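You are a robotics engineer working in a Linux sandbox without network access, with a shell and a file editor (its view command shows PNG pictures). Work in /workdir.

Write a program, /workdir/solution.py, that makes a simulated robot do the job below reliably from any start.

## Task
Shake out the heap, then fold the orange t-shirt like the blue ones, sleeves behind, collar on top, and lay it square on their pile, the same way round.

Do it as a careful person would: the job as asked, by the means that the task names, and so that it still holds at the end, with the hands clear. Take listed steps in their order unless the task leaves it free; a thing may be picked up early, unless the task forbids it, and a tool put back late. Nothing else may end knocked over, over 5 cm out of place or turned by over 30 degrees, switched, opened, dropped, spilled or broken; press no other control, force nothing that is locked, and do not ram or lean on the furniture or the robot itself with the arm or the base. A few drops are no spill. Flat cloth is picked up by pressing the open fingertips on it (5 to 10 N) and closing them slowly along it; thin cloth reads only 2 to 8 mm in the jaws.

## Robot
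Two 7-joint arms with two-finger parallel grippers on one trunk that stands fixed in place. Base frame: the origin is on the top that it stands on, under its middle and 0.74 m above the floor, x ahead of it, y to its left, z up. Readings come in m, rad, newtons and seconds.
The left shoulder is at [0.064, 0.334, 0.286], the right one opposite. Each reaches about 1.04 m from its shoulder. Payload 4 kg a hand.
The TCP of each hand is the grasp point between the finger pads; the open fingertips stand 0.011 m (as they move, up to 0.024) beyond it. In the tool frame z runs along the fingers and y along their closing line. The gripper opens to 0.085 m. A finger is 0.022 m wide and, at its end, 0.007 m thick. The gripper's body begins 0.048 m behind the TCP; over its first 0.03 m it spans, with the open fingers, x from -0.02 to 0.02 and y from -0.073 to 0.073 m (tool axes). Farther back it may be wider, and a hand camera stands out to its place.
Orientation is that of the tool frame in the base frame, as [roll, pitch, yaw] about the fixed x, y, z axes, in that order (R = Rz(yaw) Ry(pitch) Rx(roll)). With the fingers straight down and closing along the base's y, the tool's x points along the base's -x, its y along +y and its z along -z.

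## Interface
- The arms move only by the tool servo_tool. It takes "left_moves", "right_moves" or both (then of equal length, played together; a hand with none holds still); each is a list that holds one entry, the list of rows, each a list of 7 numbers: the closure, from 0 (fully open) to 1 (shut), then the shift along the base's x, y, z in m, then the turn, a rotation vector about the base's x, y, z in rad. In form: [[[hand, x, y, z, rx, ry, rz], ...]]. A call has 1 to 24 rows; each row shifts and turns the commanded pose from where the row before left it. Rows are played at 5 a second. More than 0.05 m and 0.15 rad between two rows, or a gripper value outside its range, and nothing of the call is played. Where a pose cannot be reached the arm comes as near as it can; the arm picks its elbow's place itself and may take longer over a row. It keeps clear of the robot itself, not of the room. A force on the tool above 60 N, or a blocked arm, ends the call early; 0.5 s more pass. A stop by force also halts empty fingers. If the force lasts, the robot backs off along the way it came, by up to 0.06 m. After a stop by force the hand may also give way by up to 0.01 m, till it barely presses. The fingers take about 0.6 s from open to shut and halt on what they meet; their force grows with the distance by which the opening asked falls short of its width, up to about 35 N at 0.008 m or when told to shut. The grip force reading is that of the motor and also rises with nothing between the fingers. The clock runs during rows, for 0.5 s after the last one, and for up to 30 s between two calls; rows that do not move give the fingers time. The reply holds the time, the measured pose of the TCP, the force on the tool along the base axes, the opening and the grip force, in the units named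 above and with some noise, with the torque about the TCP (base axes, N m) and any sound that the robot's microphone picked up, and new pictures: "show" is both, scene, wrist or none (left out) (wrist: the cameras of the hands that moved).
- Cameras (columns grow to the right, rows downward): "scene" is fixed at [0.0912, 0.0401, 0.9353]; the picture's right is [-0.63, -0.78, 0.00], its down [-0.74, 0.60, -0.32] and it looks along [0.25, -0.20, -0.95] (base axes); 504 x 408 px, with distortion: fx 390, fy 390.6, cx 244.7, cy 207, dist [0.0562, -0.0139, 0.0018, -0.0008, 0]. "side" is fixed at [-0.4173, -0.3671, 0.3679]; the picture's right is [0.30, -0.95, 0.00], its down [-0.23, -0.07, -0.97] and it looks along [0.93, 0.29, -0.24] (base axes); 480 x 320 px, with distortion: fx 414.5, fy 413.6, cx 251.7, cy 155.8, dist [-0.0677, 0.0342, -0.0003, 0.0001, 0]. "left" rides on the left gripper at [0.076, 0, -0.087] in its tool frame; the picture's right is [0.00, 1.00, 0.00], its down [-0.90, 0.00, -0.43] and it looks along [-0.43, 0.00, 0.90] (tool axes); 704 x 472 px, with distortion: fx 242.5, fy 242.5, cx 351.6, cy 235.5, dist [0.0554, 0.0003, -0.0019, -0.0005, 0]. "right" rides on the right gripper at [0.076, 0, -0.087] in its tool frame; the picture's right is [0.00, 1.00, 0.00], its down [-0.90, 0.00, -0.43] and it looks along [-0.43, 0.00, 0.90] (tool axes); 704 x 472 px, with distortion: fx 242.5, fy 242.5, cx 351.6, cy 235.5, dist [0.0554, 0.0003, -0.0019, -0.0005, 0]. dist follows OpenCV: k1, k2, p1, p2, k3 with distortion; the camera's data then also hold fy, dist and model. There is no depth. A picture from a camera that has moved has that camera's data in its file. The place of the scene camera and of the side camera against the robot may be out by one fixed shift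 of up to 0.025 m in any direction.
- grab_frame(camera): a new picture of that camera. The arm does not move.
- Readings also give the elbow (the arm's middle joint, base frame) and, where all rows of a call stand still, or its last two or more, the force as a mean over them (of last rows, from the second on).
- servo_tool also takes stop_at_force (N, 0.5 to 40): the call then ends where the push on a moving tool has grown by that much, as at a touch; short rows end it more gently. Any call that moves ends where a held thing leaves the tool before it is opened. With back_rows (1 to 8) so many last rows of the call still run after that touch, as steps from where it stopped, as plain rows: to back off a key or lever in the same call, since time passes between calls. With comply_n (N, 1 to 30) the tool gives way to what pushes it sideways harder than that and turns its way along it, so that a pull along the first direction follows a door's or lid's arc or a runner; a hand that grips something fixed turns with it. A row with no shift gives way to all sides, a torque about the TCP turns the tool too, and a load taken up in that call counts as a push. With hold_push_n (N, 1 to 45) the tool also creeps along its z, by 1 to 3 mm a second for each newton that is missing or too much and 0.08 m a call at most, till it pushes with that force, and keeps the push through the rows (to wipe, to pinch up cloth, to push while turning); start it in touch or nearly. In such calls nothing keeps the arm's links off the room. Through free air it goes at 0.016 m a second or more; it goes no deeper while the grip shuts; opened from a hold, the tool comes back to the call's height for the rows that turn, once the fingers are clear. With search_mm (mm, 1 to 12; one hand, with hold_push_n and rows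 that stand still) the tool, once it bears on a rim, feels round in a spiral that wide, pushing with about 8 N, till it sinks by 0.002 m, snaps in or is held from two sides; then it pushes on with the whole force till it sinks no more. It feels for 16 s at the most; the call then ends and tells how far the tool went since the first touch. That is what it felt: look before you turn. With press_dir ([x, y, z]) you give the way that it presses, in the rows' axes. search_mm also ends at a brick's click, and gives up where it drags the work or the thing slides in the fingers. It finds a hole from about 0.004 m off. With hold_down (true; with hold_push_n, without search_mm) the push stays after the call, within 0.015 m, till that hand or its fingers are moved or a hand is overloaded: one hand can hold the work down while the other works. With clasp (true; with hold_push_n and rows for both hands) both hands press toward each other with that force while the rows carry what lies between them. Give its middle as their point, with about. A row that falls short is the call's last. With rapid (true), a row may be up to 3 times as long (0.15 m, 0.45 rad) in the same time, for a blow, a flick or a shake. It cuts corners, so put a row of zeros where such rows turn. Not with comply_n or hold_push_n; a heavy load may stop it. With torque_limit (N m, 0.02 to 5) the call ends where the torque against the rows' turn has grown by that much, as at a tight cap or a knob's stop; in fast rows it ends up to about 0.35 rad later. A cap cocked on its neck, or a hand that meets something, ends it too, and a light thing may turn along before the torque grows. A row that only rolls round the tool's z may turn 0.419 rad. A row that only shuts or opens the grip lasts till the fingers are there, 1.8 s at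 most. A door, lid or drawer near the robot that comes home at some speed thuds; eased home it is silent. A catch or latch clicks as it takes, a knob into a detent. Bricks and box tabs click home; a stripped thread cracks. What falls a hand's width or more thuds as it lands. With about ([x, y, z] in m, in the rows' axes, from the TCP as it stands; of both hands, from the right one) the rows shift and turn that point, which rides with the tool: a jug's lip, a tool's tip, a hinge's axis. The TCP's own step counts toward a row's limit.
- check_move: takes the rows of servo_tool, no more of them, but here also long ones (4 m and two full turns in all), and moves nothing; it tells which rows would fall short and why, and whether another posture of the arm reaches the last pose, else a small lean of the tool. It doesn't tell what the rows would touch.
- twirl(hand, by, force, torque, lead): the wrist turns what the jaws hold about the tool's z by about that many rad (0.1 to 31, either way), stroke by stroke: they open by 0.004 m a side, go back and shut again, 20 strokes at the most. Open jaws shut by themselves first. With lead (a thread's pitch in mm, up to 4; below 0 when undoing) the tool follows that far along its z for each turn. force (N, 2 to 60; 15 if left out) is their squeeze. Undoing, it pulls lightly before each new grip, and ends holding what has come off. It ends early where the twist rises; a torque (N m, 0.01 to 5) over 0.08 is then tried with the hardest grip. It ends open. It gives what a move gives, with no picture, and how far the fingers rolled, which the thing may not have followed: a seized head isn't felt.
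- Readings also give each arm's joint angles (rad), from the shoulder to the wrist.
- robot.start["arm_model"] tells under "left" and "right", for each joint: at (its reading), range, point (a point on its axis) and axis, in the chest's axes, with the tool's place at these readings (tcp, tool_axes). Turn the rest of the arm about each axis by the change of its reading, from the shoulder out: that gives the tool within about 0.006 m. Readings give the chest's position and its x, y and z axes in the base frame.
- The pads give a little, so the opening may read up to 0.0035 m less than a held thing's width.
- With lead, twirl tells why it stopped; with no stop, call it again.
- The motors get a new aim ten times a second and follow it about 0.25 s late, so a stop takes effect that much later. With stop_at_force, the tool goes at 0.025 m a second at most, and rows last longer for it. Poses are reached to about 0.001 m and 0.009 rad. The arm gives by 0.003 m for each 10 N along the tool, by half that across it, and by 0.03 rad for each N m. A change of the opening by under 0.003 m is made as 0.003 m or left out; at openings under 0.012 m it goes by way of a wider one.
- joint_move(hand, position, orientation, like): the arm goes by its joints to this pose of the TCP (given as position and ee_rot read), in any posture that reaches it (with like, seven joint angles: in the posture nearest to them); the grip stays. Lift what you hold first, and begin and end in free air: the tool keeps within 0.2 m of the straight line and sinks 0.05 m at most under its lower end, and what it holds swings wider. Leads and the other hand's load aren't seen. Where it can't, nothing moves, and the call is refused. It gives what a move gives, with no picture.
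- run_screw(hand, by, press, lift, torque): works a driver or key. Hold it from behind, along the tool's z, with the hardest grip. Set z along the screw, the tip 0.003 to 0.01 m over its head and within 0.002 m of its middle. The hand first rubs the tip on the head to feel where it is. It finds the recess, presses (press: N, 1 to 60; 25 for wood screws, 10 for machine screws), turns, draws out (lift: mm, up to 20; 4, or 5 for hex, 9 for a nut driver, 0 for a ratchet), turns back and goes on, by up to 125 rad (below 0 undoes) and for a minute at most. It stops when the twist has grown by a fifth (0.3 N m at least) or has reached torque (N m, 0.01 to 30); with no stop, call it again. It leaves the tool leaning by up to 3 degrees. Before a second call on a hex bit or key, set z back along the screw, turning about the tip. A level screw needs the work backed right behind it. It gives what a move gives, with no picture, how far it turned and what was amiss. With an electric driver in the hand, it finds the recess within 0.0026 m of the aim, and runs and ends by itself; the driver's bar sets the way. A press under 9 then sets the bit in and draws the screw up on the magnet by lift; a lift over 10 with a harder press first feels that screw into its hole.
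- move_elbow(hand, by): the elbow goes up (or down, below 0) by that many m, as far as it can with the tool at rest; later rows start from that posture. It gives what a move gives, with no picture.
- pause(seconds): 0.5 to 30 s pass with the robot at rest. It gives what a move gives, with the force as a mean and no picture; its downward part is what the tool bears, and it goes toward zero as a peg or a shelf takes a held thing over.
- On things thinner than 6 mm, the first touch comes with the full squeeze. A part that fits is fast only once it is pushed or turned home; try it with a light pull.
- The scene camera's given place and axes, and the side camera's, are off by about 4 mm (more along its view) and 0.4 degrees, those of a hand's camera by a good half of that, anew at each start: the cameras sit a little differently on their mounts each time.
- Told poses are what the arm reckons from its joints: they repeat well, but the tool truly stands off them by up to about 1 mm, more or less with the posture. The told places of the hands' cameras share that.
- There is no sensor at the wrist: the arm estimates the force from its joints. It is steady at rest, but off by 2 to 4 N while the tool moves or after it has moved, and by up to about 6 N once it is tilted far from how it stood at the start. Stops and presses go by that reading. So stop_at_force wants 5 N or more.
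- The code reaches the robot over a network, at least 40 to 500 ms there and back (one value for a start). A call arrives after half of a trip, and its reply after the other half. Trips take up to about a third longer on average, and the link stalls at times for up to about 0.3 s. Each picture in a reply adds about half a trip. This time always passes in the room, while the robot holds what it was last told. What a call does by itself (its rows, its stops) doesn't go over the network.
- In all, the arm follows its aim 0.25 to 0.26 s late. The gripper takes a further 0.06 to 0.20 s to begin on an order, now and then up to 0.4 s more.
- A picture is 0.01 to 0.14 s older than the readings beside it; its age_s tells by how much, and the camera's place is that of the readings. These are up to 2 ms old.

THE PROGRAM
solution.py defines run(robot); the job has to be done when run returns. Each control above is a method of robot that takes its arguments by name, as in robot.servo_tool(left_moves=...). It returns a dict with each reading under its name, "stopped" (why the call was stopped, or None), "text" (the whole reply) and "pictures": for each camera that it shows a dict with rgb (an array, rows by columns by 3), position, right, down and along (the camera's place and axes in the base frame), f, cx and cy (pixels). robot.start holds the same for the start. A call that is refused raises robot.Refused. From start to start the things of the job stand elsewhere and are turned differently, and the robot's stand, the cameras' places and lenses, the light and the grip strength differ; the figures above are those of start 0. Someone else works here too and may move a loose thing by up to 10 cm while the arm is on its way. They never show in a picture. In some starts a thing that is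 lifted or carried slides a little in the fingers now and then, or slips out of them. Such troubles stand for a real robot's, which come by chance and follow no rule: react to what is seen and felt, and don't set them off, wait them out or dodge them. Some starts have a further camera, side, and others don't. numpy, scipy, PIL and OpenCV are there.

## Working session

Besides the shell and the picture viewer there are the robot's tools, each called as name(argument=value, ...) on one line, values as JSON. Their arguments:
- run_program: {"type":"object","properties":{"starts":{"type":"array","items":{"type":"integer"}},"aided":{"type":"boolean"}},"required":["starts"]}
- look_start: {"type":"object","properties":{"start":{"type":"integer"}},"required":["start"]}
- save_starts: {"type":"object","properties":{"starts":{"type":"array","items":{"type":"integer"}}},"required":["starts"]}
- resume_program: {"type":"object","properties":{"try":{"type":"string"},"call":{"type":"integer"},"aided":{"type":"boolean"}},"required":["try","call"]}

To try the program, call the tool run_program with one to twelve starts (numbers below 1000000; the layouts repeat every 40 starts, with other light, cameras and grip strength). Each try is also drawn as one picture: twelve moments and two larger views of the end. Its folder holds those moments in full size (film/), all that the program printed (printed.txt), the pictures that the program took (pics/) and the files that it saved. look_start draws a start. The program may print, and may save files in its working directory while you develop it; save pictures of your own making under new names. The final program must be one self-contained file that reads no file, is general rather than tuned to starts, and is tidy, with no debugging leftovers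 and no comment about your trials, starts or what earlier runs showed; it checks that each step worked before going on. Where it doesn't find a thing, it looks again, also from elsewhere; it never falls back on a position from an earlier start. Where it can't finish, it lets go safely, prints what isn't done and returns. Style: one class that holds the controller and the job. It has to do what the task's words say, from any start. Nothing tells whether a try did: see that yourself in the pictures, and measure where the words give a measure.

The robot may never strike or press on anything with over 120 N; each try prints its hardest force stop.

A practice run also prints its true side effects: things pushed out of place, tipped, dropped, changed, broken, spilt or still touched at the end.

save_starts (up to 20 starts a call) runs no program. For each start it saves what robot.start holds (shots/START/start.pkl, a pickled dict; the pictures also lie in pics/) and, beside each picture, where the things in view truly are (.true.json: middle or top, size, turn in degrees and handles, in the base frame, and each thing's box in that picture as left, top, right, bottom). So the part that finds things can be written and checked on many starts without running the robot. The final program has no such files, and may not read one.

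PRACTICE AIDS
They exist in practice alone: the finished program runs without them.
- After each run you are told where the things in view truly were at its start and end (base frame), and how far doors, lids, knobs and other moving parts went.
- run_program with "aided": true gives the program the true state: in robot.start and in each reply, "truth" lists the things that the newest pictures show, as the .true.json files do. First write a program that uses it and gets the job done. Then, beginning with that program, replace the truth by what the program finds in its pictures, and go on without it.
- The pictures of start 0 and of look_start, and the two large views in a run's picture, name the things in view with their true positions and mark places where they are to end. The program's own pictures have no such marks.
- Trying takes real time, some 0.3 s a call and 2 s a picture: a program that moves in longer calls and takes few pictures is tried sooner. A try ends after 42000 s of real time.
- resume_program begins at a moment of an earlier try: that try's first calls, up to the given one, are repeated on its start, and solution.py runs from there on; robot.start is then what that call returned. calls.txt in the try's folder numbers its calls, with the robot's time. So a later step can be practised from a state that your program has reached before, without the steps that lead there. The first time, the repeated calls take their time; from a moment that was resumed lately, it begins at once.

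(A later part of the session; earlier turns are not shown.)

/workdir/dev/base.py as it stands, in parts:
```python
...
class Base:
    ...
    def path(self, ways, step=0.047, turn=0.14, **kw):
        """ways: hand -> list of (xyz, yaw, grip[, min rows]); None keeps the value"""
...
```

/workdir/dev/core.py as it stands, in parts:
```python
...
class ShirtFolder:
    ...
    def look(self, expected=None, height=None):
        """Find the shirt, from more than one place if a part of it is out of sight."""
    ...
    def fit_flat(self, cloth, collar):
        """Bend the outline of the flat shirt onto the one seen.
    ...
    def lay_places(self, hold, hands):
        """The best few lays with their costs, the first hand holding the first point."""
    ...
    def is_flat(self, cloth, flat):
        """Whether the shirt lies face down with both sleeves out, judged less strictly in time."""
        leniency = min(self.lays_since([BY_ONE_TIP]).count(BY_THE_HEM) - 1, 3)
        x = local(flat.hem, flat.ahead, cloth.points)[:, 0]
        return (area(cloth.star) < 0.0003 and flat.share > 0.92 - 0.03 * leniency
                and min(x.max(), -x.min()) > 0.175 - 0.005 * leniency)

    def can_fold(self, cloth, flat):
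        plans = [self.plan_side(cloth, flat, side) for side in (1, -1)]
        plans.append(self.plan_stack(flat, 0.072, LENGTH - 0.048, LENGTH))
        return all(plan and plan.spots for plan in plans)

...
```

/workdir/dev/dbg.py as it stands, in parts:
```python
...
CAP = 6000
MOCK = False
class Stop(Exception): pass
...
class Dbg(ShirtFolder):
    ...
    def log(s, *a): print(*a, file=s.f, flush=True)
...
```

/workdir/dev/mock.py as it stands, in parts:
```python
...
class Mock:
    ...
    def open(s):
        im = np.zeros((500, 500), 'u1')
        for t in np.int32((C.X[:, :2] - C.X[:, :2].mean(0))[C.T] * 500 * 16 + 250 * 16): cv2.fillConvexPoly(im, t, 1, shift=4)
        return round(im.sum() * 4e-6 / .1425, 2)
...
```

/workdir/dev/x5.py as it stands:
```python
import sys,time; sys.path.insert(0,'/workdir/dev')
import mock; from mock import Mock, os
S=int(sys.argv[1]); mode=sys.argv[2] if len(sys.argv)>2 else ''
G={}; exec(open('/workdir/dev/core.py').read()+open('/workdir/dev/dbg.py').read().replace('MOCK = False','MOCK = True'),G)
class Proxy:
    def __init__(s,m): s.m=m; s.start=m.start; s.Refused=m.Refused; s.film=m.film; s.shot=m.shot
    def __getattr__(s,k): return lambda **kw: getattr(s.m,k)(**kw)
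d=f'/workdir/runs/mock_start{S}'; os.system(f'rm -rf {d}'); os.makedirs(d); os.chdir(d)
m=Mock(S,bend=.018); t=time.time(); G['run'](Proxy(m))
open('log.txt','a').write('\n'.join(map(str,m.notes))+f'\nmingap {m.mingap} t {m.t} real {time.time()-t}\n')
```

```bash
cd /workdir; pkill -f "x5.py 20"; cat dev/mock.py | cut -c1-220; cat dev/x3.py | head -30 | cut -c1-200; cat dev/k1.py | cut -c1-220
```

```text
"""Local stand-in for the robot: own cloth model, min-norm IK, simple renderer."""
import numpy as np, cv2, pickle, os, sys
sys.path.insert(0, '/workdir/dev')
from scipy.spatial.transform import Rotation as Rot
import cloth as C, kin
LAY = pickle.load(open('/workdir/dev/lay.pkl', 'rb'))
LAY[25]['pile'] = np.array([.35, .32]); LAY[25]['yaw'] = 93
HANDS = ('left', 'right')
def ext(w): return 0.024 - (0.0567 - np.sqrt(0.057 ** 2 - (w / 2 - 0.006) ** 2))
def starpoly(c, r):
    a = np.pi / 2 + np.arange(10) * np.pi / 5; k = np.where(np.arange(10) % 2, .42, 1.) * r
    return np.c_[c[0] + k * np.cos(a), c[1] + k * np.sin(a)]
TEX = np.zeros((2, 450, 500, 3), 'u1'); TEX[:] = (238, 150, 60)
px = lambda P: np.int32(np.asarray(P) * 1000 + [250, 10])
for f in (0, 1):
    cv2.polylines(TEX[f], [px(C.OUT)], True, (205, 125, 45), 3); cv2.line(TEX[f], px((-.157, .02)), px((.157, .02)), (215, 130, 50), 2)
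    cv2.ellipse(TEX[f], px((0, .42)), (58, 62 if f == 0 else 40), 0, 0, 360, (200, 120, 45), 3)
cv2.fillPoly(TEX[0], [px(starpoly((0, .265), .053))], (250, 246, 238))
PTEX = np.zeros((229, 189, 3), 'u1'); PTEX[:] = (85, 140, 200)
cv2.fillPoly(PTEX, [np.int32(starpoly((0, .06), .065) * 1000 + [94, 0])], (250, 250, 250)); cv2.ellipse(PTEX, (94, 229), (55, 55), 0, 0, 360, (65, 110, 170), 3)
POST = [(x, 0, .09, .023) for x in np.arange(-.09, .07, .03)] + [(0, 0, .015, .046), (0, 0, .05, .035)] + [(-.28 * (z - .1), 0, z, .02) for z in np.arange(.13, .9, .03)]
def spheres(p, R, P, w):
    loc = [(0, s * (w / 2 + .004), .008, .011) for s in (1, -1)] + [(0, s * (w / 2 + .008), -.02, .013) for s in (1, -1)] + [(0, s * (w / 2 * .6 + .028), -.06, .02) for s in (1, -1)]
    loc += [(0, 0, -.09, .04), (0, 0, -.125, .04), (0, 0, -.16, .042), (0, 0, -.2, .038), (0, 0, -.25, .042), (0, 0, -.31, .055), (.08, 0, -.098, .022), (.055, .025, -.165, .028), (.055, -.025, -.165, .028)]
    loc = np.array(loc); S = [np.c_[p + loc[:, :3] @ R.T, loc[:, 3]]]
    S.append(np.c_[np.linspace(P[5], P[3], 6)[1:], [.042, .042, .046, .046, .065]]); S.append(np.c_[np.linspace(P[3], P[1], 8)[1:], [.048] * 6 + [.065]])
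    S.append(np.c_[np.linspace([*P[1][:2], .2], [*P[1][:2], .02], 5), [.047] * 5])
    return np.concatenate(S)
ICO = None
def ico():
    from scipy.spatial import ConvexHull
    k = np.arange(26) + .5; z = 1 - 2 * k / 26; a = k * 2.39996; V = np.c_[np.sqrt(1 - z * z) * np.cos(a), np.sqrt(1 - z * z) * np.sin(a), z]
    return V * 1.06, ConvexHull(V).simplices
IV, IT = ico()
class Refused(Exception): pass
class Mock:
    Refused = Refused
    def __init__(s, start, heap=True, bend=0.022, film=None, slip=0.0):
        s.rng = np.random.RandomState(start); L = s.L = LAY[start % 40]; e = float(np.nanmedian(L['edge'][:2])); s.t = 0; s.notes = []; s.film = []; s.filming = film; s.slip = slip
        r2 = 2 ** .5
        if L['straight']: s.poly = np.array([(e, .6), (e, -.6), (e - .24, -.6), (e - .62, -.22), (-.15, -.22), (-.15, .22), (e - .62, .22), (e - .24, .6)]); s.poly = s.poly[cv2.convexHull(s.poly.astype('f4'), returnPoint
        else:
            uv = lambda u, v: ((u + v) / r2, (v - u) / r2)
            s.poly = np.array([uv(e, .58), uv(e, -.62), (-.24, -.55), (-.24, .1), (-.05, .29), (.58 * r2 - .29, .29)])
        C.table(s.poly); C.F[0] = bend; s.setpile(L['pile'], np.radians(L['yaw']))
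        C.CYL[0, 2:] = .047, .1
        s.arm = {h: kin.Arm(h) for h in HANDS}
        st = pickle.load(open(f'/workdir/shots/{start % 40}/start.pkl', 'rb')); s.st0 = st
        s.p = {}; s.R = {}; s.P = {}; s.w = {h: .085 for h in HANDS}; s.c = {h: 0. for h in HANDS}; s.hold = {h: None for h in HANDS}; s.force = {h: np.zeros(3) for h in HANDS}
        for h in HANDS: s.arm[h].q = np.array(st[h + '_joint angles']); s.p[h], s.R[h], s.P[h], _ = s.arm[h].fk(s.arm[h].q)
        s.cmd = {h: (s.p[h].copy(), s.R[h].copy()) for h in HANDS}; s.quiet = 0; s.mingap = 1; s.maxopen = 0
        s.tint = s.rng.uniform(.9, 1.1, 3) * s.rng.uniform(.75, 1.05)
        if heap: s.heap(np.array(L['heap']), start)
        s.start = s.reply(['scene']); s.start['arm_model'] = st['arm_model']
    def setpile(s, c, a):
        s.pc, s.pa = np.array(c, float), a; C.BOX[0, :2] = c; C.BOX[1, :2] = np.cos(a), np.sin(a); C.BOX[2, :2] = -np.sin(a), np.cos(a)
    def heap(s, c, seed):
        f = f'/workdir/dev/heap{seed % 13}.npy'
        if not os.path.exists(f):
            rng = np.random.RandomState(seed % 13); C.table([(-9, -9), (9, -9), (9, 9), (-9, 9)])
            C.reset(np.c_[C.U + 2, np.full(C.N, .5)]); i = C.key((rng.uniform(-.13, .13), rng.uniform(.05, .36))); C.W[i] = 0; C.KV[:] = 0; C.TH[:, 0] = i
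            for k in range(200): C.advance()
            for k in range(200):
                C.KV[i, :3] = .12 * np.sin(k * .09 + seed), .12 * np.cos(k * .07), -.22; C.advance()
            C.W[:] = 1; C.TH[:] = -1
            for k in range(260):
                d = C.X[:, :2] - C.X[:, :2].mean(0); n = np.linalg.norm(d, axis=1)[:, None]; C.EXT[:, :2] = -d / n * 25 * (n > .095) * (k < 160); C.advance()
            np.save(f, C.X[:, :3] - [*C.X[:, :2].mean(0), 0]); C.table(s.poly)
        C.reset(Rot.from_euler('z', s.rng.uniform(0, 7)).apply(np.load(f)) + [*c, 0])
        for k in range(30): C.advance()
    def flat(s, c, a, up=True):
        U = (C.U - [0, .21]) * [1 if up else -1, 1]; C.reset(Rot.from_euler('z', a - np.pi / 2).apply(np.c_[U, np.full(C.N, .05)]) + [*c, 0])
        for k in range(80): C.advance()
    def note(s, t):
        if not s.notes or s.notes[-1][1][:14] != t[:14] or s.t - s.notes[-1][0] > 3: s.notes.append((round(s.t, 1), t))
    def reply(s, cams=(), stopped=None):
        r = dict(t=s.t, stopped=stopped, text='', pictures={c: s.render(c) for c in cams})
        for h in HANDS:
            w = s.w[h] if s.hold[h] is None or s.w[h] > .006 else .005
            r.update({h + '_position': s.p[h].round(4).tolist(), h + '_ee_rot': Rot.from_matrix(s.R[h]).as_euler('xyz').tolist(), h + '_force': (s.force[h] + s.rng.normal(0, .8, 3)).round(1).tolist(),
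                      h + '_grip_width': round(w, 4), h + '_finger_force': 0, h + '_joint angles': s.arm[h].q.round(3).tolist(), h + '_elbow': s.P[h][3].tolist()})
        X = C.X[:, :3]; r['truth'] = [dict(name='orange t-shirt', centre=X.mean(0).tolist(), own_corners=X[C.KEYS[:4]].round(3).tolist(), neck=X[C.KEYS[4]].round(3).tolist(), lies_open=s.open(), top_z=float(X[:, 2].max()
        s.maxopen = max(s.maxopen, r['truth'][0]['lies_open'])
        return r
    def open(s):
        im = np.zeros((500, 500), 'u1')
        for t in np.int32((C.X[:, :2] - C.X[:, :2].mean(0))[C.T] * 500 * 16 + 250 * 16): cv2.fillConvexPoly(im, t, 1, shift=4)
        return round(im.sum() * 4e-6 / .1425, 2)
    def camera(s, c):
        if c in HANDS:
            R = s.R[c]; a = np.array([-.43, 0, .9]); a /= np.linalg.norm(a); r = np.array([0, 1., 0])
            return dict(position=s.p[c] + R @ [.076, 0, -.087], right=R @ r, down=R @ np.cross(a, r), along=R @ a, f=242.5, fy=242.5, cx=351.6, cy=235.5, dist=[0] * 5), 704, 472
        if c == 'film':
            a = np.array([-.62, .25, -.75]); a /= np.linalg.norm(a); r = np.cross(a, [0, 0, 1]); r /= np.linalg.norm(r)
            return dict(position=np.array([.28, -.05, .12]) - a * 1.1, right=r, down=np.cross(a, r), along=a, f=420, fy=420, cx=200, cy=160, dist=[0] * 5), 400, 320
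        p = s.st0['pictures'][c]; return {**{k: np.array(p[k]) for k in ('position', 'right', 'down', 'along')}, **{k: p[k] for k in ('f', 'cx', 'cy')}, 'fy': p['f'], 'dist': [0] * 5}, p['rgb'].shape[1], p['rgb'].shape[0
    def render(s, c):
        p, W, H = s.camera(c); B = np.array([p['right'], p['down'], p['along']]); o = p['position']
        V = [C.X[:, :3]]; A = [np.c_[C.U, C.NRM[:, 2], C.NRM[:, 0] + .5 * C.NRM[:, 1]]]; T = [np.c_[C.T, np.ones(C.NT)]]; n = C.N
        ex, ey = C.BOX[1, :3], C.BOX[2, :3]; q = np.array([(-1, -1), (1, -1), (1, 1), (-1, 1)]); top = np.r_[s.pc, .042] + q[:, :1] * ex * .0945 + q[:, 1:] * ey * .1145
        V += [top, top * [1, 1, 0]]; A += [np.c_[(q + 1) * [94, 114], q]] * 2; T += [np.array([(0, 1, 2, 3), (0, 2, 3, 3)] + [t for i in range(4) for t in ((i, (i + 1) % 4, i + 4, 4), ((i + 1) % 4, i + 4, (i + 1) % 4 + 4
        for h in HANDS + ('post',):
            S = np.array(POST) if h == 'post' else spheres(s.p[h], s.R[h], s.P[h], s.w[h])
            if c == 'top': continue
            if c == 'film' and h != 'post': S = np.r_[S[:9], S[12:13], S[-6:]]
            for i, x in enumerate(S):
                if h == c and 6 <= i <= 14: continue
                V.append(x[:3] + IV * x[3]); A.append(np.c_[IV, IV[:, 0]]); T.append(np.c_[IT + n, np.full(len(IT), 5 if h == 'post' or i < 8 else 6)]); n += len(IV)
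        V = (np.concatenate(V) - o) @ B.T; T = np.concatenate(T); z = np.where(V[:, 2] > .02, V[:, 2], -1)
        C.RV[:n, :3] = np.c_[V[:, 0] / z * p['f'] + p['cx'], V[:, 1] / z * p['f'] + p['cy'], 1 / z]; C.RA[:n] = np.concatenate(A); C.RT[:len(T)] = T; C.I[4:7] = len(T), W, H
        u, v = np.meshgrid((np.arange(W, dtype='f4') - p['cx']) / p['f'], (np.arange(H, dtype='f4') - p['cy']) / p['f']); d = np.stack([u, v, np.ones_like(u)], -1) @ B
        k = -o[2] / np.minimum(d[..., 2], -1e-6); g = o[:2] + d[..., :2] * k[..., None]; on = ((g @ C.TAB[:C.I[3], :2].T + C.TAB[:C.I[3], 2]) < 0).all(-1)
        C.ZB[:H, :W] = np.where(on, 1 / k, 0); C.IB[:] = 0; C.raster(); m = C.IB[:H, :W]; a = C.AB[:H, :W]
        im = np.where(on[..., None], np.float32([92, 135, 108]), np.float32([205, 175, 135]))
        for i, f in ((1, 0), (2, 1)):
            b = a[m == i]; t = px(b[:, :2]); im[m == i] = TEX[f][t[:, 1].clip(0, 449), t[:, 0].clip(0, 499)] * (.55 + .45 * np.abs(b[:, 2] * .95 + .25 * b[:, 3]))[:, None]
        t = np.int32(a[m == 3]); im[m == 3] = PTEX[t[:, 1].clip(0, 228), t[:, 0].clip(0, 188)]; im[m == 4] = 40, 75, 120
        im[m == 5] = 45; im[m == 6] = 200 + 30 * a[m == 6][:, 2:3]
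        zb = C.ZB[:H, :W]; dep = 1 / np.maximum(zb, .5); im *= (1 - np.clip((dep - cv2.GaussianBlur(dep, (0, 0), 2.5)) * 50, 0, .3) * (zb > 0))[..., None]
        p['rgb'] = np.clip(cv2.GaussianBlur(im, (0, 0), .7) * s.tint + s.rng.normal(0, 2, (H, W, 1)), 0, 255).astype('u1'); return p
    def grab_frame(s, camera): s.wait(.3); return s.reply([camera])
    def pause(s, seconds): s.wait(seconds); return s.reply()
    def wait(s, t):
        for k in range(int(round(t / .1))): s.tick({h: (s.p[h], s.R[h], s.w[h]) for h in HANDS})
    def shot(s, tag=''):
        im = s.render('film')['rgb'][..., ::-1].copy(); cv2.putText(im, f'{s.t:.1f} {tag}', (3, 16), 0, .5, (0, 255, 255), 1); s.film.append(im)
    def catch(s, h):
        L = (C.X[:, :3] - s.p[h]) @ s.R[h]; w = s.w[h]
        ok = (abs(L[:, 0]) < .0125) & (abs(L[:, 1]) < w / 2 + .009) & (L[:, 2] < ext(w) + .0065) & (L[:, 2] > -.05) & (C.W > 0)
        if not ok.any(): return
        i = np.nonzero(ok)[0]; L = L[i]; lay = np.clip(ext(w) - L[:, 2], 0, .03)
        y = L[:, 1]; lo, hi = max(y.min() - .006, -w / 2), min(y.max() + .006, w / 2); m = (lo + hi) / 2; half = (hi - lo) / 2
        E = np.c_[L[:, 0], np.tanh((y - m) / .004) * (.0022 + lay * .3), .021 - np.clip(half - abs(y - m), -.0, .05) * .9 - lay * .5]
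        s.hold[h] = dict(i=i, L=L, E=E, w=w); C.W[i] = 0
        C.TH[:, HANDS.index(h)] = i[np.argmin(C.GEO[:, i], axis=1)]
    def drop(s, h):
        if s.hold[h] is not None: C.W[s.hold[h]['i']] = 1; s.hold[h] = None; C.TH[:, HANDS.index(h)] = -1
    def tick(s, goal):
        """0.1 s"""
        moving = False
        for h in HANDS:
            p, R, w = goal[h]; w = np.clip(w, s.w[h] - .016, s.w[h] + .016)
            if w < s.w[h] - 1e-4 and s.hold[h] is None and s.w[h] > .008: s.catch(h)
            if w > s.w[h] + 1e-4 and w > .012: s.drop(h)
            mv = np.abs(p - s.p[h]).max() > 1e-5 or np.abs(R - s.R[h]).max() > 1e-4
            if mv:
                s.p[h], s.R[h], s.P[h], _ = s.arm[h].ik(p, R); e = np.linalg.norm(s.p[h] - p); a = Rot.from_matrix(s.R[h] @ R.T).magnitude()
                if e > .004 or a > .06: s.note(f'short {h} {e:.3f} {a:.2f} at {p.round(2)} q {s.arm[h].q.round(2)}')
            k = s.hold[h]; moving |= k is not None and (mv or w != s.w[h]); s.w[h] = w
            if k is not None:
                f = np.clip(1 - w / k['w'], 0, 1); L = k['L'] + (k['E'] - k['L']) * [f, f, np.sqrt(1 - (1 - f) ** 2)]; x = s.p[h] + L @ s.R[h].T; x[:, 2] = np.maximum(x[:, 2], .002)
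                C.KV[k['i'], :3] = (x - C.X[k['i'], :3]) / .1
                if s.slip and s.p[h][2] > .08 and mv and s.rng.rand() < s.slip: s.drop(h); s.note('slip ' + h)
            tips = s.p[h] + np.array([(x, y * (w / 2 + .004), ext(w)) for x in (-.011, .011) for y in (-1, 1)]) @ s.R[h].T
            d = tips[:, :2] - s.pc; g = np.where((abs(d @ C.BOX[1, :2]) < .0945) & (abs(d @ C.BOX[2, :2]) < .1145), .042, 0) - tips[:, 2]
            s.force[h] = np.array([0., 0, max(0, g.max() + .002) * 3300])
            if s.force[h][2] > 25: s.note(f'press {h} {s.force[h][2]:.0f} N at {s.p[h].round(3)}')
        if all(s.hold[h] is not None for h in HANDS):
            a, b = s.hold['left']['i'], s.hold['right']['i']; over = (np.linalg.norm(C.X[a, None, :3] - C.X[b, :3], axis=2) - C.GEO[np.ix_(a, b)]).max()
            d = s.p['right'] - s.p['left']; f = max(0, over) * 300 * d / np.linalg.norm(d); s.force['left'] += f; s.force['right'] -= f
            if over > .03: s.note(f'overstretch {over:.3f}')
        S = {h: spheres(s.p[h], s.R[h], s.P[h], s.w[h]) for h in HANDS}; S['post'] = np.array(POST); S['l'] = S['left'][:15]; S['r'] = S['right'][:15]; S['lb'] = S['left'][-9:]; S['rb'] = S['right'][-9:]
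        for a, b in (('left', 'right'), ('left', 'post'), ('right', 'post'), ('l', 'lb'), ('r', 'rb')):
            g = np.linalg.norm(S[a][:, None, :3] - S[b][:, :3], axis=2) - S[a][:, None, 3] - S[b][:, 3]; s.mingap = min(s.mingap, g.min())
            if g.min() < 0: s.note(f'HIT {a}-{b} {g.min():.3f} {divmod(int(g.argmin()), g.shape[1])} L{s.p["left"].round(2)} R{s.p["right"].round(2)}')
        for h in HANDS:
            if (S[h][4:15, 2] - S[h][4:15, 3]).min() < 0: s.note('HIT table ' + h)
        s.t += .1; held = any(k is not None for k in s.hold.values())
        if held: s.quiet = 0
        if s.quiet < 12: C.advance(80); s.quiet += 1
        if s.filming and held and round(s.t * 10) % s.filming == 0: s.shot()
    def servo_tool(s, left_moves=None, right_moves=None, rapid=False, stop_at_force=None, show=None, **kw):
        mv = {h: np.array(m[0], float) for h, m in (('left', left_moves), ('right', right_moves)) if m}; n = len(next(iter(mv.values()))); k = 3 if rapid else 1
        for m in mv.values():
            if len(m) != n or not 1 <= n <= 24 or np.linalg.norm(m[:, 1:4], axis=1).max() > .05 * k or np.linalg.norm(m[:, 4:], axis=1).max() > .15 * k or m[:, 0].min() < 0 or m[:, 0].max() > 1: raise Refused('bad rows')
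        s.wait(.2); f0 = {h: s.force[h].copy() for h in mv}; aim = {h: [(s.p[h], s.R[h], s.w[h])] for h in HANDS}
        for i in range(n):
            sub = 2
            if stop_at_force: sub = max(2, int(max(np.linalg.norm(m[i, 1:4]) for m in mv.values()) / .0025))
            if all(np.linalg.norm(m[i, 1:]) < .001 for m in mv.values()) and any(m[i, 0] != s.c[h] for h, m in mv.items()): sub = 8
            for h in HANDS:
                r = mv[h][i] if h in mv else np.r_[s.c[h], np.zeros(6)]; s.c[h] = r[0]
                for j in range(sub):
                    p, R, w = aim[h][-1]; aim[h].append((p + r[1:4] / sub, Rot.from_rotvec(r[4:] / sub).as_matrix() @ R, .085 * (1 - r[0])))
        N = len(aim['left']); stopped = None
        for i in range(1, N + 5):
            a, b = min(i, N - 1), min(max(i - 1, 0), N - 1)
            s.tick({h: ((aim[h][a][0] + aim[h][b][0]) / 2, aim[h][b][1], aim[h][b][2]) for h in HANDS})
            if stop_at_force and any(np.linalg.norm(s.force[h] - f0[h]) > stop_at_force for h in mv): stopped = 'stopped at touch'; s.wait(.4); break
        s.wait(.2)
        return s.reply({'wrist': list(mv), 'scene': ['scene'], 'both': ['scene', *mv]}.get(show, ()), stopped)
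    def joint_move(s, hand, position, orientation, like=None):
        a = s.arm[hand]; a.q = np.array(like, float); s.p[hand], s.R[hand], s.P[hand], _ = a.ik(np.array(position), Rot.from_euler('xyz', orientation).as_matrix(), 40); s.wait(7); return s.reply()
    def move_elbow(s, hand, by):
        a = s.arm[hand]; p, R = s.p[hand], s.R[hand]
        for k in range(60):
            best = a.q.copy(), a.fk(a.q)[2][3][2]; q0 = a.q.copy()
            for d in (.06, -.06):
                a.q = q0.copy(); a.q[2] += d; a.q[0] += d * (-1 if hand == 'right' else 1) * 0; x, _, P, _ = a.ik(p, R, W=np.array([1, 1, .01, 1, 1, 1, 1]))
                if np.linalg.norm(x - p) < .001 and P[3][2] > best[1] + 1e-4: best = a.q.copy(), P[3][2]
            a.q = best[0]
            if (a.q == q0).all(): break
        s.p[hand], s.R[hand], s.P[hand], _ = a.fk(a.q); s.wait(1.5); return s.reply()
    def topview(s, c=None, size=300):
        c = C.X[:, :2].mean(0) if c is None else c; keep = s.camera
        s.camera = lambda _: (dict(position=np.r_[c, 2.], right=np.array([0, -1., 0]), down=np.array([-1., 0, 0]), along=np.array([0, 0, -1.]), f=1000, fy=1000, cx=size / 2, cy=size / 2, dist=[0] * 5), size, size)
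        im = s.render('top')['rgb'][..., ::-1].copy(); s.camera = keep; return im
import sys,time; sys.path.insert(0,'/workdir/dev')
from mock import *; from mont import mont
for f in ('base','base2','vis','e4'): exec(open(f'/workdir/dev/{f}.py').read())
MOCK=True; bend=float(sys.argv[1]); d='/tmp/x3_'+sys.argv[2]; os.makedirs(d,exist_ok=True); os.chdir(d); rows=[]
for v in sys.argv[2:]:
    m=Mock(32,heap=False,bend=bend); fu=v.startswith('FU'); m.flat((.38,-.11),np.pi if fu else -.14,fu); e=Exp(m); e.v=v; e.far=not fu; t0=time.time()
    e.pc,e.py=np.array([0.427, 0.242]), vec(np.radians(174)); m.setpile(e.pc,np.radians(84))
    for h in HANDS: e.posture(h,e.park(h),0.)
    try: e.fold(e.look(np.array([.38,-.08]),'flat'),vec(np.pi if fu else -.14))
    except Exception: import traceback; traceback.print_exc()
    print(v,round(time.time()-t0),round(m.t),[n for n in m.notes[:6]])
    F=[cv2.resize(f[:,40:360] if f.shape[1]==400 else f,(230,230)) for f in m.film[3:]]; F=(F[:-1]+[F[0]*0]*8)[:6]+F[-1:]; cv2.putText(F[0],v,(3,220),0,.7,(0,0,255),2); rows+=F
cv2.imwrite(f'/workdir/v/x3_{sys.argv[2]}.png',mont(rows,7,.85))
"""nominal plans on all layouts"""
import sys,time,pickle; sys.path.insert(0,'/workdir/dev')
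from core import *; from mont import mont
LAY = pickle.load(open('/workdir/dev/lay.pkl', 'rb')); LAY[25]['pile'] = np.array([.35, .32]); LAY[25]['yaw'] = 93
class R: pass
r=R(); r.start=pickle.load(open('/workdir/shots/32/start.pkl','rb')); f=ShirtFolder(r)
def px(p): i=(np.asarray(p)-GRID[0,0])/CELL; return np.int32(np.stack([699-i[...,1],499-i[...,0]],-1))
def setup(k):
    L=LAY[k]; e=float(np.nanmedian(L['edge'][:2])); r2=2**.5
    if L['straight']: poly=np.array([(e,.6),(e,-.6),(e-.24,-.6),(e-.62,-.22),(-.15,-.22),(-.15,.22),(e-.62,.22),(e-.24,.6)])
    else:
        uv=lambda u,v:((u+v)/r2,(v-u)/r2); poly=np.array([uv(e,.58),uv(e,-.62),(-.24,-.55),(-.24,.1),(-.05,.29),(.58*r2-.29,.29)])
    m=np.zeros(GRID.shape[:2],'u1'); cv2.fillPoly(m,[np.int32((poly-GRID[0,0])[:,::-1]/CELL)],1); top=hull(m>0)
    f.edge_distance=CELL*(ndimage.distance_transform_edt(top)-ndimage.distance_transform_edt(~top))
    f.pile=Pile(np.array(L['pile']),towards(np.radians(L['yaw']+90)),np.array([.193,.233])); f.places.clear(); f.ease={h:f.ease_map(h) for h in HANDS}; f.at={h:f.parked(h) for h in HANDS}
    im=np.zeros(top.shape+(3,),'u1'); im[top]=(90,130,90); im[f.pile_distance(GRID)<0]=(200,130,60); im[UPRIGHT_DISTANCE<.047]=200
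    return im[::-1,::-1].copy()
def shirt(hem,ahead,P=OUTLINE):
    m=np.zeros(GRID.shape[:2],'u1'); cv2.fillPoly(m,[np.int32((place(hem,ahead,P)-GRID[0,0])[:,::-1]/CELL)],1); m=m>0
    return Cloth(m,GRID[m],GRID[m&~ndimage.binary_erosion(m)],m&False,None)
def cost(p): return f"{p.cost:5.1f}"+(f"({max(norm(g[LEAN]) for g in p.grasps.values()):.2f})" if p.spots else '(----)')
if __name__=='__main__':
  out=[]
  for k in map(int,sys.argv[1].split(',')):
    im=setup(k); t=time.time(); tx=f'{k:2d}'
    c,l=f.lay_places(BY_ONE_TIP,('left',))[0]; cv2.arrowedLine(im,px(l.end-.45*l.drag).tolist(),px(l.end).tolist(),(0,0,0),2); tx+=f' rope {c:4.1f}'
    sp=[Spot(l.end,heading(l.drag),False,.05),Spot(l.end-.45*l.drag,heading(-l.drag),False,.05)]; p=f.plan_lay(BY_THE_ENDS,sp); l=p.choice; tx+=f' ends {p.cost:5.1f}'
    cv2.polylines(im,[px(place(l.end,l.drag,[(-.22,0),(.22,0),(0,-.28)]))],True,(0,255,255),1)
    best=[]
    for s in (1,-1):
        for o in (1,-1):
            sp=[Spot(place(l.end,l.drag,(s*.2,-.03)),heading(place(0,l.drag,(s,0))),False,.06),Spot(place(l.end,l.drag,(-s*.1,-.26)),heading(place(0,l.drag,(-s*.6,-1))),False,.06)][::o]
            best.append(f.plan_lay(BY_THE_SLEEVES,sp))
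    tx+=' sl '+' '.join(f'{p.cost:5.1f}' for p in best); tx+=' hem'
    for p in best:
        if not p.spots: tx+='   ---'; continue
        l=p.choice; cv2.polylines(im,[px(place(l.end,l.drag,[(-.2,0),(.2,0),(.15,-.3),(-.15,-.3)]))],True,(255,0,255) if l.side>0 else (255,255,0),1)
        sp=[Spot(place(l.end,l.drag,(x*l.side,-.28)),heading(-l.drag),True,.036) for x in (-.135,.135)]; q=f.plan_lay(BY_THE_HEM,sp); tx+=f' {q.cost:5.1f}'
    l=q.choice if q.spots else f.lay_places(BY_THE_HEM,HANDS)[0][1]; fl=Flat(l.end+.026*l.drag,-l.drag,1); cv2.polylines(im,[px(place(fl.hem,fl.ahead,OUTLINE))],True,(0,140,255),2)
    tx+=f' th {np.degrees(heading(fl.ahead)):4.0f} side '+' '.join(cost(f.plan_side(shirt(fl.hem,fl.ahead),fl,s)) for s in (1,-1))
    p=f.plan_stack(fl,.072,.372,.42); tx+=' stack '+cost(p)+(f' {norm(p.choice[1]):.2f}' if p.spots else '')
    tx+=' back '+cost(f.plan_lay(BY_THE_SHOULDERS,[f.edge_spot(f.pile.centre,f.pile.collar,(x,.05),(0,1),.042) for x in (.068,-.068)]))
    print(tx,f'{time.time()-t:.0f}s',flush=True); cv2.putText(im,str(k),(150,90),0,1,(255,255,255),2); out.append(im[50:440,90:600])
  cv2.imwrite(f'/workdir/v/{sys.argv[2]}.png',mont(out,4,.7))
```

```bash
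cd /workdir; cat > dev/x6.py <<'E'
"""mock from a flat shirt"""
import sys,time; sys.path.insert(0,'/workdir/dev')
import mock; from mock import Mock, os, np
S=int(sys.argv[1])
G={}; exec(open('/workdir/dev/core.py').read()+open('/workdir/dev/dbg.py').read().replace('MOCK = False','MOCK = True'),G)
class Proxy:
    def __init__(s,m): s.m=m; s.start=m.start; s.Refused=m.Refused; s.film=m.film; s.shot=m.shot
    def __getattr__(s,k): return lambda **kw: getattr(s.m,k)(**kw)
d=f'/workdir/runs/mock_start{S}'; os.system(f'rm -rf {d}'); os.makedirs(d); os.chdir(d)
m=Mock(S,bend=.018); t=time.time()
D=G['Dbg']; orig=D.spread
def spread(s):
    if s.lays: raise G['Stop']
    l=s.lay_places(G['BY_THE_HEM'],G['HANDS'])[0][1]; c=l.end-.184*l.drag
    m.flat(c,float(G['heading'](-l.drag)),False); s.centre=c; cloth=s.look(); s.lays.append(G['Laid'](G['BY_THE_HEM'],l))
    flat=s.fit_flat(cloth,-l.drag); s.log('is flat',s.is_flat(cloth,flat)); s.can_fold(cloth,flat); return cloth,flat
D.spread=spread
G['run'](Proxy(m))
open('log.txt','a').write('\n'.join(map(str,m.notes))+f'\nmingap {m.mingap} t {m.t} real {time.time()-t}\n')
E
pkill -f x5.py; (OMP_NUM_THREADS=1 timeout 500 python3 dev/x6.py 32 > /tmp/m32.txt 2>&1 &); OMP_NUM_THREADS=1 timeout 330 python3 dev/x6.py 20 > /tmp/m20.txt 2>&1;  cat /tmp/m32.txt /tmp/m20.txt; grep -v joint_move runs/mock_start32/log.txt | cut -c1-230; echo ------; grep -v joint_move runs/mock_start20/log.txt | cut -c1-230
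```

```text
   pile [0.426 0.242] 174.0 [0.196 0.236] True
[26s 5 #11] surveyed l [0.399, 0.269, 0.393] F[0.6, -0.9, 0.6] w0.085 r [0.36, -0.5, 0.33] F[-0.6, 0.6, 0.3] w0.085
   table 0.708
[48s 8 #19] looked heap l [0.36, 0.5, 0.33] F[-0.3, -1.4, 0.7] w0.085 r [0.402, -0.02, 0.463] F[0.4, -1.4, -0.2] w0.085
   truth {'own_corners': [[0.052, -0.163, 0.002], [0.172, 0.127, 0.002], [0.511, 0.071, 0.002], [0.332, -0.363, 0.002]], 'neck': [0.48, -0.17, 0.002], 'lies_open': 0.98, 'top_z': 0.002} area 0.139 star 0.0
   flat [ 0.113 -0.018] -22.7 1.0 -0.234 0.232
is flat True
   plan 0.1 (0.0s) [[0.082, -0.148], [0.321, -0.32]] {'l': [0.08, -0.15, 0.03, -0.4, 0.0, -0.0], 'r': [0.32, -0.32, 0.03, -0.4, 0.0, -0.0]} 
   plan 0.3 (0.0s) [[0.182, 0.095], [0.475, 0.049]] {'l': [0.18, 0.1, 0.03, -3.54, -0.0, 0.0], 'r': [0.48, 0.05, 0.03, 2.75, -0.0, 0.0]} 
   plan 0.9 (0.1s) [[0.484, -0.095], [0.428, -0.228]] {'l': [0.48, -0.09, 0.03, 1.17, 0.0, 0.0], 'r': [0.43, -0.23, 0.03, -1.97, -0.05, -0.11]} 
   can fold True
   plan 0.1 (0.1s) [[0.082, -0.148], [0.321, -0.32]] {'l': [0.08, -0.15, 0.03, -0.4, 0.0, -0.0], 'r': [0.32, -0.32, 0.03, -0.4, 0.0, -0.0]} 
[74s 9 #28] pinched l [0.082, -0.148, 0.026] F[1.6, 0.5, 1.1] w0.005 r [0.321, -0.32, 0.026] F[0.9, -1.7, 0.5] w0.005
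[91s 11 #34] looked side l [0.36, 0.5, 0.33] F[-0.6, -0.5, -0.6] w0.085 r [0.305, -0.103, 0.463] F[0.6, -0.6, 0.1] w0.085
   truth {'own_corners': [[0.091, -0.059, 0.006], [0.17, 0.123, 0.002], [0.51, 0.07, 0.002], [0.434, -0.092, 0.006]], 'neck': [0.478, -0.171, 0.002], 'lies_open': 0.73, 'top_z': 0.025} area 0.106 star 0.0
   plan 0.3 (0.0s) [[0.181, 0.092], [0.47, 0.046]] {'l': [0.18, 0.09, 0.03, -3.54, -0.0, 0.0], 'r': [0.47, 0.05, 0.03, 2.75, -0.0, 0.0]} 
[118s 12 #43] pinched l [0.181, 0.092, 0.026] F[-1.2, -0.7, 0.5] w0.005 r [0.47, 0.046, 0.026] F[0.0, 0.8, 1.2] w0.005
[141s 15 #50] looked side l [0.36, 0.5, 0.33] F[1.4, -0.1, 0.6] w0.085 r [0.305, -0.103, 0.463] F[-1.8, -1.2, 0.3] w0.085
   truth {'own_corners': [[0.053, -0.163, 0.002], [0.118, -0.007, 0.006], [0.395, -0.202, 0.011], [0.293, -0.11, 0.006]], 'neck': [0.478, -0.171, 0.002], 'lies_open': 0.6, 'top_z': 0.027} area 0.086 star 0.0
   plan 0.9 (0.1s) [[0.082, -0.147], [0.24, -0.215]] {'l': [0.08, -0.15, 0.03, -0.4, 0.0, -0.0], 'r': [0.24, -0.22, 0.03, -0.4, 0.22, -0.09]} 
[168s 17 #59] pinched l [0.082, -0.147, 0.026] F[1.3, 0.7, 0.7] w0.005 r [0.244, -0.218, 0.027] F[-1.5, -1.4, 2.6] w0.005
[178s 19 #64] looked side l [0.36, 0.5, 0.33] F[0.6, 0.1, -0.8] w0.085 r [0.305, -0.103, 0.463] F[0.1, 1.7, 0.8] w0.085
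   truth {'own_corners': [[0.051, -0.166, 0.002], [0.129, -0.013, 0.006], [0.445, -0.152, 0.006], [0.29, -0.082, 0.006]], 'neck': [0.477, -0.171, 0.002], 'lies_open': 0.62, 'top_z': 0.028} area 0.088 star 0.0
   plan 0.0 (0.0s) [[0.476, -0.065]] {'l': [0.48, -0.07, 0.03, -0.4, 0.0, -0.0]} 
[189s 20 #70] pinched l [0.475, -0.065, 0.026] F[-0.8, -0.4, -0.1] w0.005 r [0.36, -0.5, 0.33] F[-0.3, -1.0, 0.6] w0.085
[205s 22 #76] looked side l [0.36, 0.5, 0.33] F[-1.0, -0.1, -0.4] w0.085 r [0.305, -0.103, 0.463] F[-0.9, 0.2, -0.7] w0.085
   truth {'own_corners': [[0.051, -0.166, 0.002], [0.129, -0.022, 0.006], [0.45, -0.152, 0.006], [0.286, -0.085, 0.006]], 'neck': [0.478, -0.169, 0.002], 'lies_open': 0.62, 'top_z': 0.027} area 0.088 star 0.0
   plan 1.8 (0.1s) [[0.08, -0.152], [0.224, -0.211]] {'l': [0.08, -0.15, 0.03, -3.54, -0.0, 0.0], 'r': [0.23, -0.21, 0.03, -0.3, 0.23, -0.07]} 
[225s 24 #84] pinched l [0.08, -0.152, 0.026] F[1.0, 1.0, 3.2] w0.005 r [0.228, -0.212, 0.027] F[-1.0, -0.7, 3.8] w0.005
[249s 26 #91] looked side l [0.36, 0.5, 0.33] F[-0.3, -0.1, -0.4] w0.085 r [0.305, -0.103, 0.463] F[-0.1, -0.1, -0.4] w0.085
   truth {'own_corners': [[0.052, -0.172, 0.002], [0.168, 0.118, 0.002], [0.505, 0.072, 0.002], [0.315, -0.054, 0.006]], 'neck': [0.477, -0.169, 0.002], 'lies_open': 0.8, 'top_z': 0.03} area 0.114 star 0.0
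   plan 0.3 (0.1s) [[0.178, 0.088], [0.464, 0.048]] {'l': [0.18, 0.09, 0.03, -3.54, -0.0, 0.0], 'r': [0.46, 0.05, 0.03, 2.75, -0.0, 0.0]} 
[269s 29 #99] pinched l [0.178, 0.088, 0.026] F[-0.3, 0.1, 1.3] w0.005 r [0.464, 0.048, 0.026] F[0.3, 0.2, 2.7] w0.005
    move_elbow right [-0.245, 0.353, -0.676, 2.23, 0.011, 0.419, 2.36] [0.1957826598461646, -0.3708847269122746, 0.6819268428672843] -> [0.283, 0.272, -0.016, 2.248, -0.505, 0.479, 2.881] [0.16999848302038395, -0.3034905305419965,
[287s 33 #106] looked side l [0.36, 0.5, 0.33] F[-2.2, -0.4, -0.5] w0.085 r [0.305, -0.103, 0.463] F[-0.8, 0.6, 0.4] w0.085
   truth {'own_corners': [[0.053, -0.167, 0.002], [0.172, 0.122, 0.002], [0.306, -0.109, 0.011], [0.283, -0.054, 0.006]], 'neck': [0.478, -0.169, 0.002], 'lies_open': 0.67, 'top_z': 0.026} area 0.096 star 0.0
   strip [ 0.11 -0.03] -18.4 0.14 [-0.163 -0.011] [0.162 0.415] [np.float64(0.315), np.float64(0.317), np.float64(0.268), np.float64(0.167), np.float64(0.116)]
[287s 33 #106] SETBACK the sides are not folded in evenly l [0.36, 0.5, 0.33] F[-2.2, -0.4, -0.5] w0.085 r [0.305, -0.103, 0.463] F[-0.8, 0.6, 0.4] w0.085
[289s 33 #107] end l [0.36, 0.5, 0.38] F[-0.6, 0.5, -1.2] w0.05 r [0.305, -0.103, 0.513] F[-0.3, 0.2, 0.6] w0.05

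mingap 0.01080873611160843 t 289.19999999999726 real 32.84786629676819
------
   pile [0.44  0.029] 144.0 [0.196 0.236] True
[26s 6 #11] surveyed l [0.422, 0.061, 0.393] F[-0.1, 1.1, 0.0] w0.085 r [0.36, -0.5, 0.33] F[-1.2, -0.6, 1.1] w0.085
   table 0.59
[30s 9 #14] looked heap l [0.198, 0.038, 0.463] F[-0.2, 0.1, 0.2] w0.085 r [0.36, -0.5, 0.33] F[0.1, -1.4, 0.5] w0.085
   truth {'own_corners': [[-0.001, 0.197, 0.002], [0.304, 0.27, 0.002], [0.454, -0.025, 0.044], [0.011, -0.146, 0.002]], 'neck': [0.255, -0.141, 0.002], 'lies_open': 0.94, 'top_z': 0.046} area 0.133 star 0.0
   flat [0.149 0.232] -74.7 1.0 -0.225 0.23
is flat True
   plan 6.9 (0.0s) [[0.029, 0.182], [0.039, -0.112]] {'l': [0.03, 0.17, 0.03, -1.2, 0.13, -0.34], 'r': [0.05, -0.11, 0.03, -1.0, -0.06, 0.1]} 
   plan 1.2 (0.1s) [[0.285, 0.243], [0.413, -0.012]] {'l': [0.29, 0.24, 0.03, -1.3, 0.03, -0.12], 'r': [0.41, -0.01, 0.07, 1.84, -0.0, 0.0]} 
   plan 2.5 (0.1s) [[0.316, -0.108], [0.177, -0.146]] {'l': [0.32, -0.11, 0.03, 0.27, 0.23, 0.06], 'r': [0.18, -0.13, 0.03, 3.51, 0.11, 0.04]} 
   can fold True
   plan 6.9 (0.0s) [[0.029, 0.182], [0.039, -0.112]] {'l': [0.03, 0.17, 0.03, -1.2, 0.13, -0.34], 'r': [0.05, -0.11, 0.03, -1.0, -0.06, 0.1]} 
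[56s 10 #23] pinched l [0.032, 0.175, 0.027] F[0.3, -0.7, 5.4] w0.005 r [0.049, -0.107, 0.026] F[0.4, 0.6, 3.6] w0.005
[78s 13 #30] looked side l [0.36, 0.5, 0.33] F[-0.8, -0.8, 0.3] w0.085 r [0.2, 0.029, 0.463] F[1.0, -1.1, -0.4] w0.085
   truth {'own_corners': [[0.1, 0.229, 0.006], [0.303, 0.27, 0.002], [0.454, -0.025, 0.044], [0.289, -0.053, 0.01]], 'neck': [0.255, -0.141, 0.002], 'lies_open': 0.71, 'top_z': 0.046} area 0.102 star 0.0
   plan 1.2 (0.1s) [[0.284, 0.243], [0.415, -0.011]] {'l': [0.29, 0.24, 0.03, -1.3, 0.03, -0.12], 'r': [0.41, -0.01, 0.07, 1.84, -0.0, 0.0]} 
[97s 15 #38] pinched l [0.285, 0.241, 0.026] F[1.0, -0.1, 3.7] w0.005 r [0.415, -0.011, 0.068] F[-0.5, 0.0, 2.0] w0.005
[113s 18 #44] looked side l [0.36, 0.5, 0.33] F[0.0, -0.2, 0.7] w0.085 r [0.2, 0.029, 0.463] F[0.9, 0.1, -1.4] w0.085
   truth {'own_corners': [[0.107, 0.224, 0.006], [0.173, 0.249, 0.006], [0.167, -0.096, 0.02], [0.259, -0.071, 0.006]], 'neck': [0.256, -0.141, 0.002], 'lies_open': 0.5, 'top_z': 0.029} area 0.073 star 0.0
   strip [0.141 0.235] -75.6 1.0 [-0.096 -0.009] [0.093 0.415] [np.float64(0.181), np.float64(0.182), np.float64(0.179), np.float64(0.181), np.float64(0.174)]
   pile [0.44 0.03] 144.1 [0.196 0.236] True
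   plan 2.7 (0.1s) [[0.297, -0.107], [0.169, -0.139]] {'l': [0.3, -0.11, 0.03, 0.25, 0.23, 0.06], 'r': [0.17, -0.13, 0.03, 3.49, 0.11, 0.04]} 
[151s 20 #57] pinched l [0.302, -0.105, 0.027] F[-2.1, 1.5, 2.9] w0.005 r [0.168, -0.127, 0.026] F[1.5, 0.3, 2.7] w0.005
   path {'left': [[0.07, 0.04], [0.07, -0.14], [0.07, -0.073], [0.07, 0.01], [0.07, 0.055], [0.07, 0.085]], 'right': [[-0.07, 0.04], [-0.07, -0.14], [-0.07, -0.073], [-0.07, 0.01], [-0.07, 0.055], [-0.07, 0.085]]}
[157s 33 #61] hang l [0.448, 0.11, 0.487] F[-2.0, -2.5, -0.0] w0.005 r [0.367, -0.003, 0.487] F[3.1, 2.7, -0.9] w0.005
   on pile [[0.002, 0.097, 0.119], [0.053, 0.106, 0.094], [-0.047, 0.06, 0.407], [0.036, 0.046, 0.451], [0.013, 0.029, 0.481]] 0.49964645504951477
[161s 41 #64] mid l [0.594, 0.004, 0.277] F[-3.4, -3.8, 0.3] w0.005 r [0.513, -0.109, 0.277] F[4.2, 5.2, -0.9] w0.005
   on pile [[-0.111, 0.059, 0.039], [0.113, 0.049, 0.019], [-0.025, -0.111, 0.176], [0.033, -0.147, 0.238], [0.01, -0.152, 0.269]] 0.28959015011787415
[165s 51 #65] down l [0.412, 0.136, 0.082] F[-2.9, -3.7, 0.6] w0.005 r [0.331, 0.023, 0.082] F[2.6, 4.9, -0.8] w0.005
   on pile [[-0.111, 0.058, 0.034], [0.103, 0.049, 0.012], [0.04, 0.067, 0.044], [0.034, 0.076, 0.044], [0.013, 0.073, 0.078]] 0.09334102272987366
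   iron 1
[187s 55 #71] looked end l [0.36, 0.5, 0.33] F[0.4, 1.3, 0.2] w0.085 r [0.43, 0.027, 0.413] F[0.7, 1.9, -0.4] w0.085
   truth {'own_corners': [[0.33, -0.025, 0.032], [0.461, 0.14, 0.012], [0.41, 0.106, 0.044], [0.397, 0.105, 0.044]], 'neck': [0.339, 0.113, 0.021], 'lies_open': 0.4, 'top_z': 0.094} area 0.051 star 0.0031
   on pile [[-0.109, 0.057, 0.032], [0.102, 0.048, 0.012], [0.044, 0.069, 0.044], [0.036, 0.079, 0.044], [0.008, 0.131, 0.021]] 0.09406694024801254
STACK BAD [[-0.119, -0.103, 0.126, 0.135], [-0.108, -0.102, 0.125, 0.135]]
   plan 19.9 (7.4s) [[0.438, 0.115], [0.358, 0.005]] {'l': [0.44, 0.12, 0.07, 0.94, 0.0, 0.0], 'r': [0.36, 0.0, 0.07, -1.9, -0.04, -0.11]} ([0.25, -0.17], -75, 1)
  LAY back 19.9 ([0.25, -0.17], -75, 1)
[205s 66 #79] pinched l [0.438, 0.115, 0.068] F[0.4, 0.7, 0.0] w0.005 r [0.357, 0.003, 0.068] F[0.2, -0.6, 3.6] w0.005
    move_elbow left [0.85, 0.832, -0.452, 1.253, 0.291, 1.184, -1.552] [0.2686147310123869, 0.1016002399675641, 0.57095176027129] -> [1.091, 0.781, 0.028, 1.266, -0.08, 1.16, -1.292] [0.20149150790211964, 0.06975287398904947, 0.58
[256s 95 #93] looked back l [0.218, -0.086, 0.463] F[-1.6, 0.3, 1.2] w0.085 r [0.36, -0.5, 0.33] F[-0.8, 0.2, -1.1] w0.085
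   truth {'own_corners': [[0.152, 0.08, 0.002], [0.35, -0.123, 0.032], [0.293, -0.156, 0.015], [0.198, -0.103, 0.02]], 'neck': [0.229, -0.149, 0.006], 'lies_open': 0.41, 'top_z': 0.064} area 0.059 star 0.0
   plan 0.0 (0.0s) [[0.128, -0.127]] {'l': [0.13, -0.13, 0.03, -1.31, 0.0, -0.0]} 
[274s 99 #100] pinched l [0.128, -0.127, 0.026] F[-0.9, 0.0, 1.3] w0.005 r [0.36, -0.5, 0.33] F[-0.4, 1.4, 0.3] w0.085
[298s 104 #107] looked side l [0.36, 0.5, 0.33] F[0.2, -0.1, 0.7] w0.085 r [0.23, -0.119, 0.463] F[0.2, 0.5, 2.3] w0.085
   truth {'own_corners': [[0.154, 0.08, 0.002], [0.35, -0.123, 0.029], [0.293, -0.161, 0.023], [0.205, -0.106, 0.013]], 'neck': [0.228, -0.173, 0.011], 'lies_open': 0.42, 'top_z': 0.064} area 0.062 star 0.0
   plan 0.0 (0.0s) [[0.353, -0.093]] {'l': [0.35, -0.09, 0.03, -1.31, 0.0, -0.0]} 
[317s 109 #114] pinched l [0.352, -0.093, 0.026] F[1.2, 0.1, 1.3] w0.005 r [0.36, -0.5, 0.33] F[0.5, -0.8, -0.5] w0.085
[333s 115 #120] looked side l [0.36, 0.5, 0.33] F[0.2, -0.6, -1.6] w0.085 r [0.23, -0.119, 0.463] F[0.4, -0.3, -0.6] w0.085
   truth {'own_corners': [[0.156, 0.078, 0.002], [0.288, -0.115, 0.033], [0.281, -0.181, 0.006], [0.206, -0.106, 0.011]], 'neck': [0.287, -0.265, 0.007], 'lies_open': 0.44, 'top_z': 0.055} area 0.063 star 0.0
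   plan 0.0 (0.0s) [[0.124, -0.128]] {'l': [0.12, -0.13, 0.03, -1.31, 0.0, -0.0]} 
[353s 117 #127] pinched l [0.124, -0.128, 0.026] F[-0.1, -0.1, 0.7] w0.005 r [0.36, -0.5, 0.33] F[0.2, 1.1, 0.8] w0.085
[369s 121 #133] looked side l [0.36, 0.5, 0.33] F[-0.2, -0.0, 0.7] w0.085 r [0.23, -0.119, 0.463] F[0.6, 1.5, -0.6] w0.085
   truth {'own_corners': [[0.155, 0.076, 0.002], [0.289, -0.118, 0.031], [0.282, -0.181, 0.006], [0.215, -0.113, 0.007]], 'neck': [0.287, -0.265, 0.005], 'lies_open': 0.44, 'top_z': 0.056} area 0.063 star 0.0
   plan 1.2 (0.0s) [[0.333, -0.058]] {'l': [0.32, -0.06, 0.03, -1.41, 0.0, -0.0]} 
[388s 123 #140] pinched l [0.321, -0.061, 0.026] F[-0.3, -0.1, 3.0] w0.005 r [0.36, -0.5, 0.33] F[-0.3, -0.7, 1.0] w0.085
[404s 127 #146] looked side l [0.36, 0.5, 0.33] F[0.3, 0.1, -0.7] w0.085 r [0.23, -0.119, 0.463] F[-0.6, 0.4, -0.9] w0.085
   truth {'own_corners': [[0.157, 0.077, 0.002], [0.265, -0.128, 0.013], [0.281, -0.177, 0.007], [0.216, -0.119, 0.006]], 'neck': [0.286, -0.266, 0.003], 'lies_open': 0.43, 'top_z': 0.061} area 0.063 star 0.0
   plan 0.0 (0.0s) [[0.125, -0.127]] {'l': [0.13, -0.13, 0.03, -1.31, 0.0, -0.0]} 
[424s 129 #153] pinched l [0.125, -0.126, 0.026] F[0.6, 1.0, 2.4] w0.005 r [0.36, -0.5, 0.33] F[-0.3, -1.6, 0.4] w0.085
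[440s 133 #159] looked side l [0.36, 0.5, 0.33] F[-0.5, 0.4, 0.2] w0.085 r [0.23, -0.119, 0.463] F[0.7, -1.4, -0.1] w0.085
   truth {'own_corners': [[0.156, 0.076, 0.002], [0.266, -0.128, 0.011], [0.28, -0.178, 0.007], [0.203, -0.124, 0.006]], 'neck': [0.286, -0.266, 0.004], 'lies_open': 0.44, 'top_z': 0.061} area 0.064 star 0.0
   plan 1.0 (0.0s) [[0.331, -0.06]] {'l': [0.32, -0.06, 0.03, -1.31, 0.0, -0.0]} 
[459s 136 #166] pinched l [0.319, -0.063, 0.026] F[1.6, -0.9, 2.0] w0.005 r [0.36, -0.5, 0.33] F[-1.3, 0.7, 0.3] w0.085
[475s 140 #172] looked side l [0.36, 0.5, 0.33] F[-0.2, 0.3, 0.3] w0.085 r [0.23, -0.119, 0.463] F[0.2, -0.2, -0.3] w0.085
   truth {'own_corners': [[0.157, 0.076, 0.002], [0.271, -0.133, 0.01], [0.28, -0.176, 0.007], [0.203, -0.125, 0.006]], 'neck': [0.286, -0.266, 0.004], 'lies_open': 0.44, 'top_z': 0.061} area 0.064 star 0.0
   strip [0.173 0.049] -74.8 0.0 [-0.155 -0.029] [0.122 0.353] [np.float64(0.127), np.float64(0.266), np.float64(0.218), np.float64(0.12), np.float64(0.031)]
[475s 140 #172] SETBACK the sides are not folded in evenly l [0.36, 0.5, 0.33] F[-0.2, 0.3, 0.3] w0.085 r [0.23, -0.119, 0.463] F[0.2, -0.2, -0.3] w0.085
[477s 140 #173] end l [0.36, 0.5, 0.38] F[-0.6, 0.2, -1.9] w0.05 r [0.23, -0.119, 0.513] F[0.4, 1.2, 0.3] w0.05

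mingap 0.021059081612004815 t 476.60000000003987 real 140.2025818824768
```

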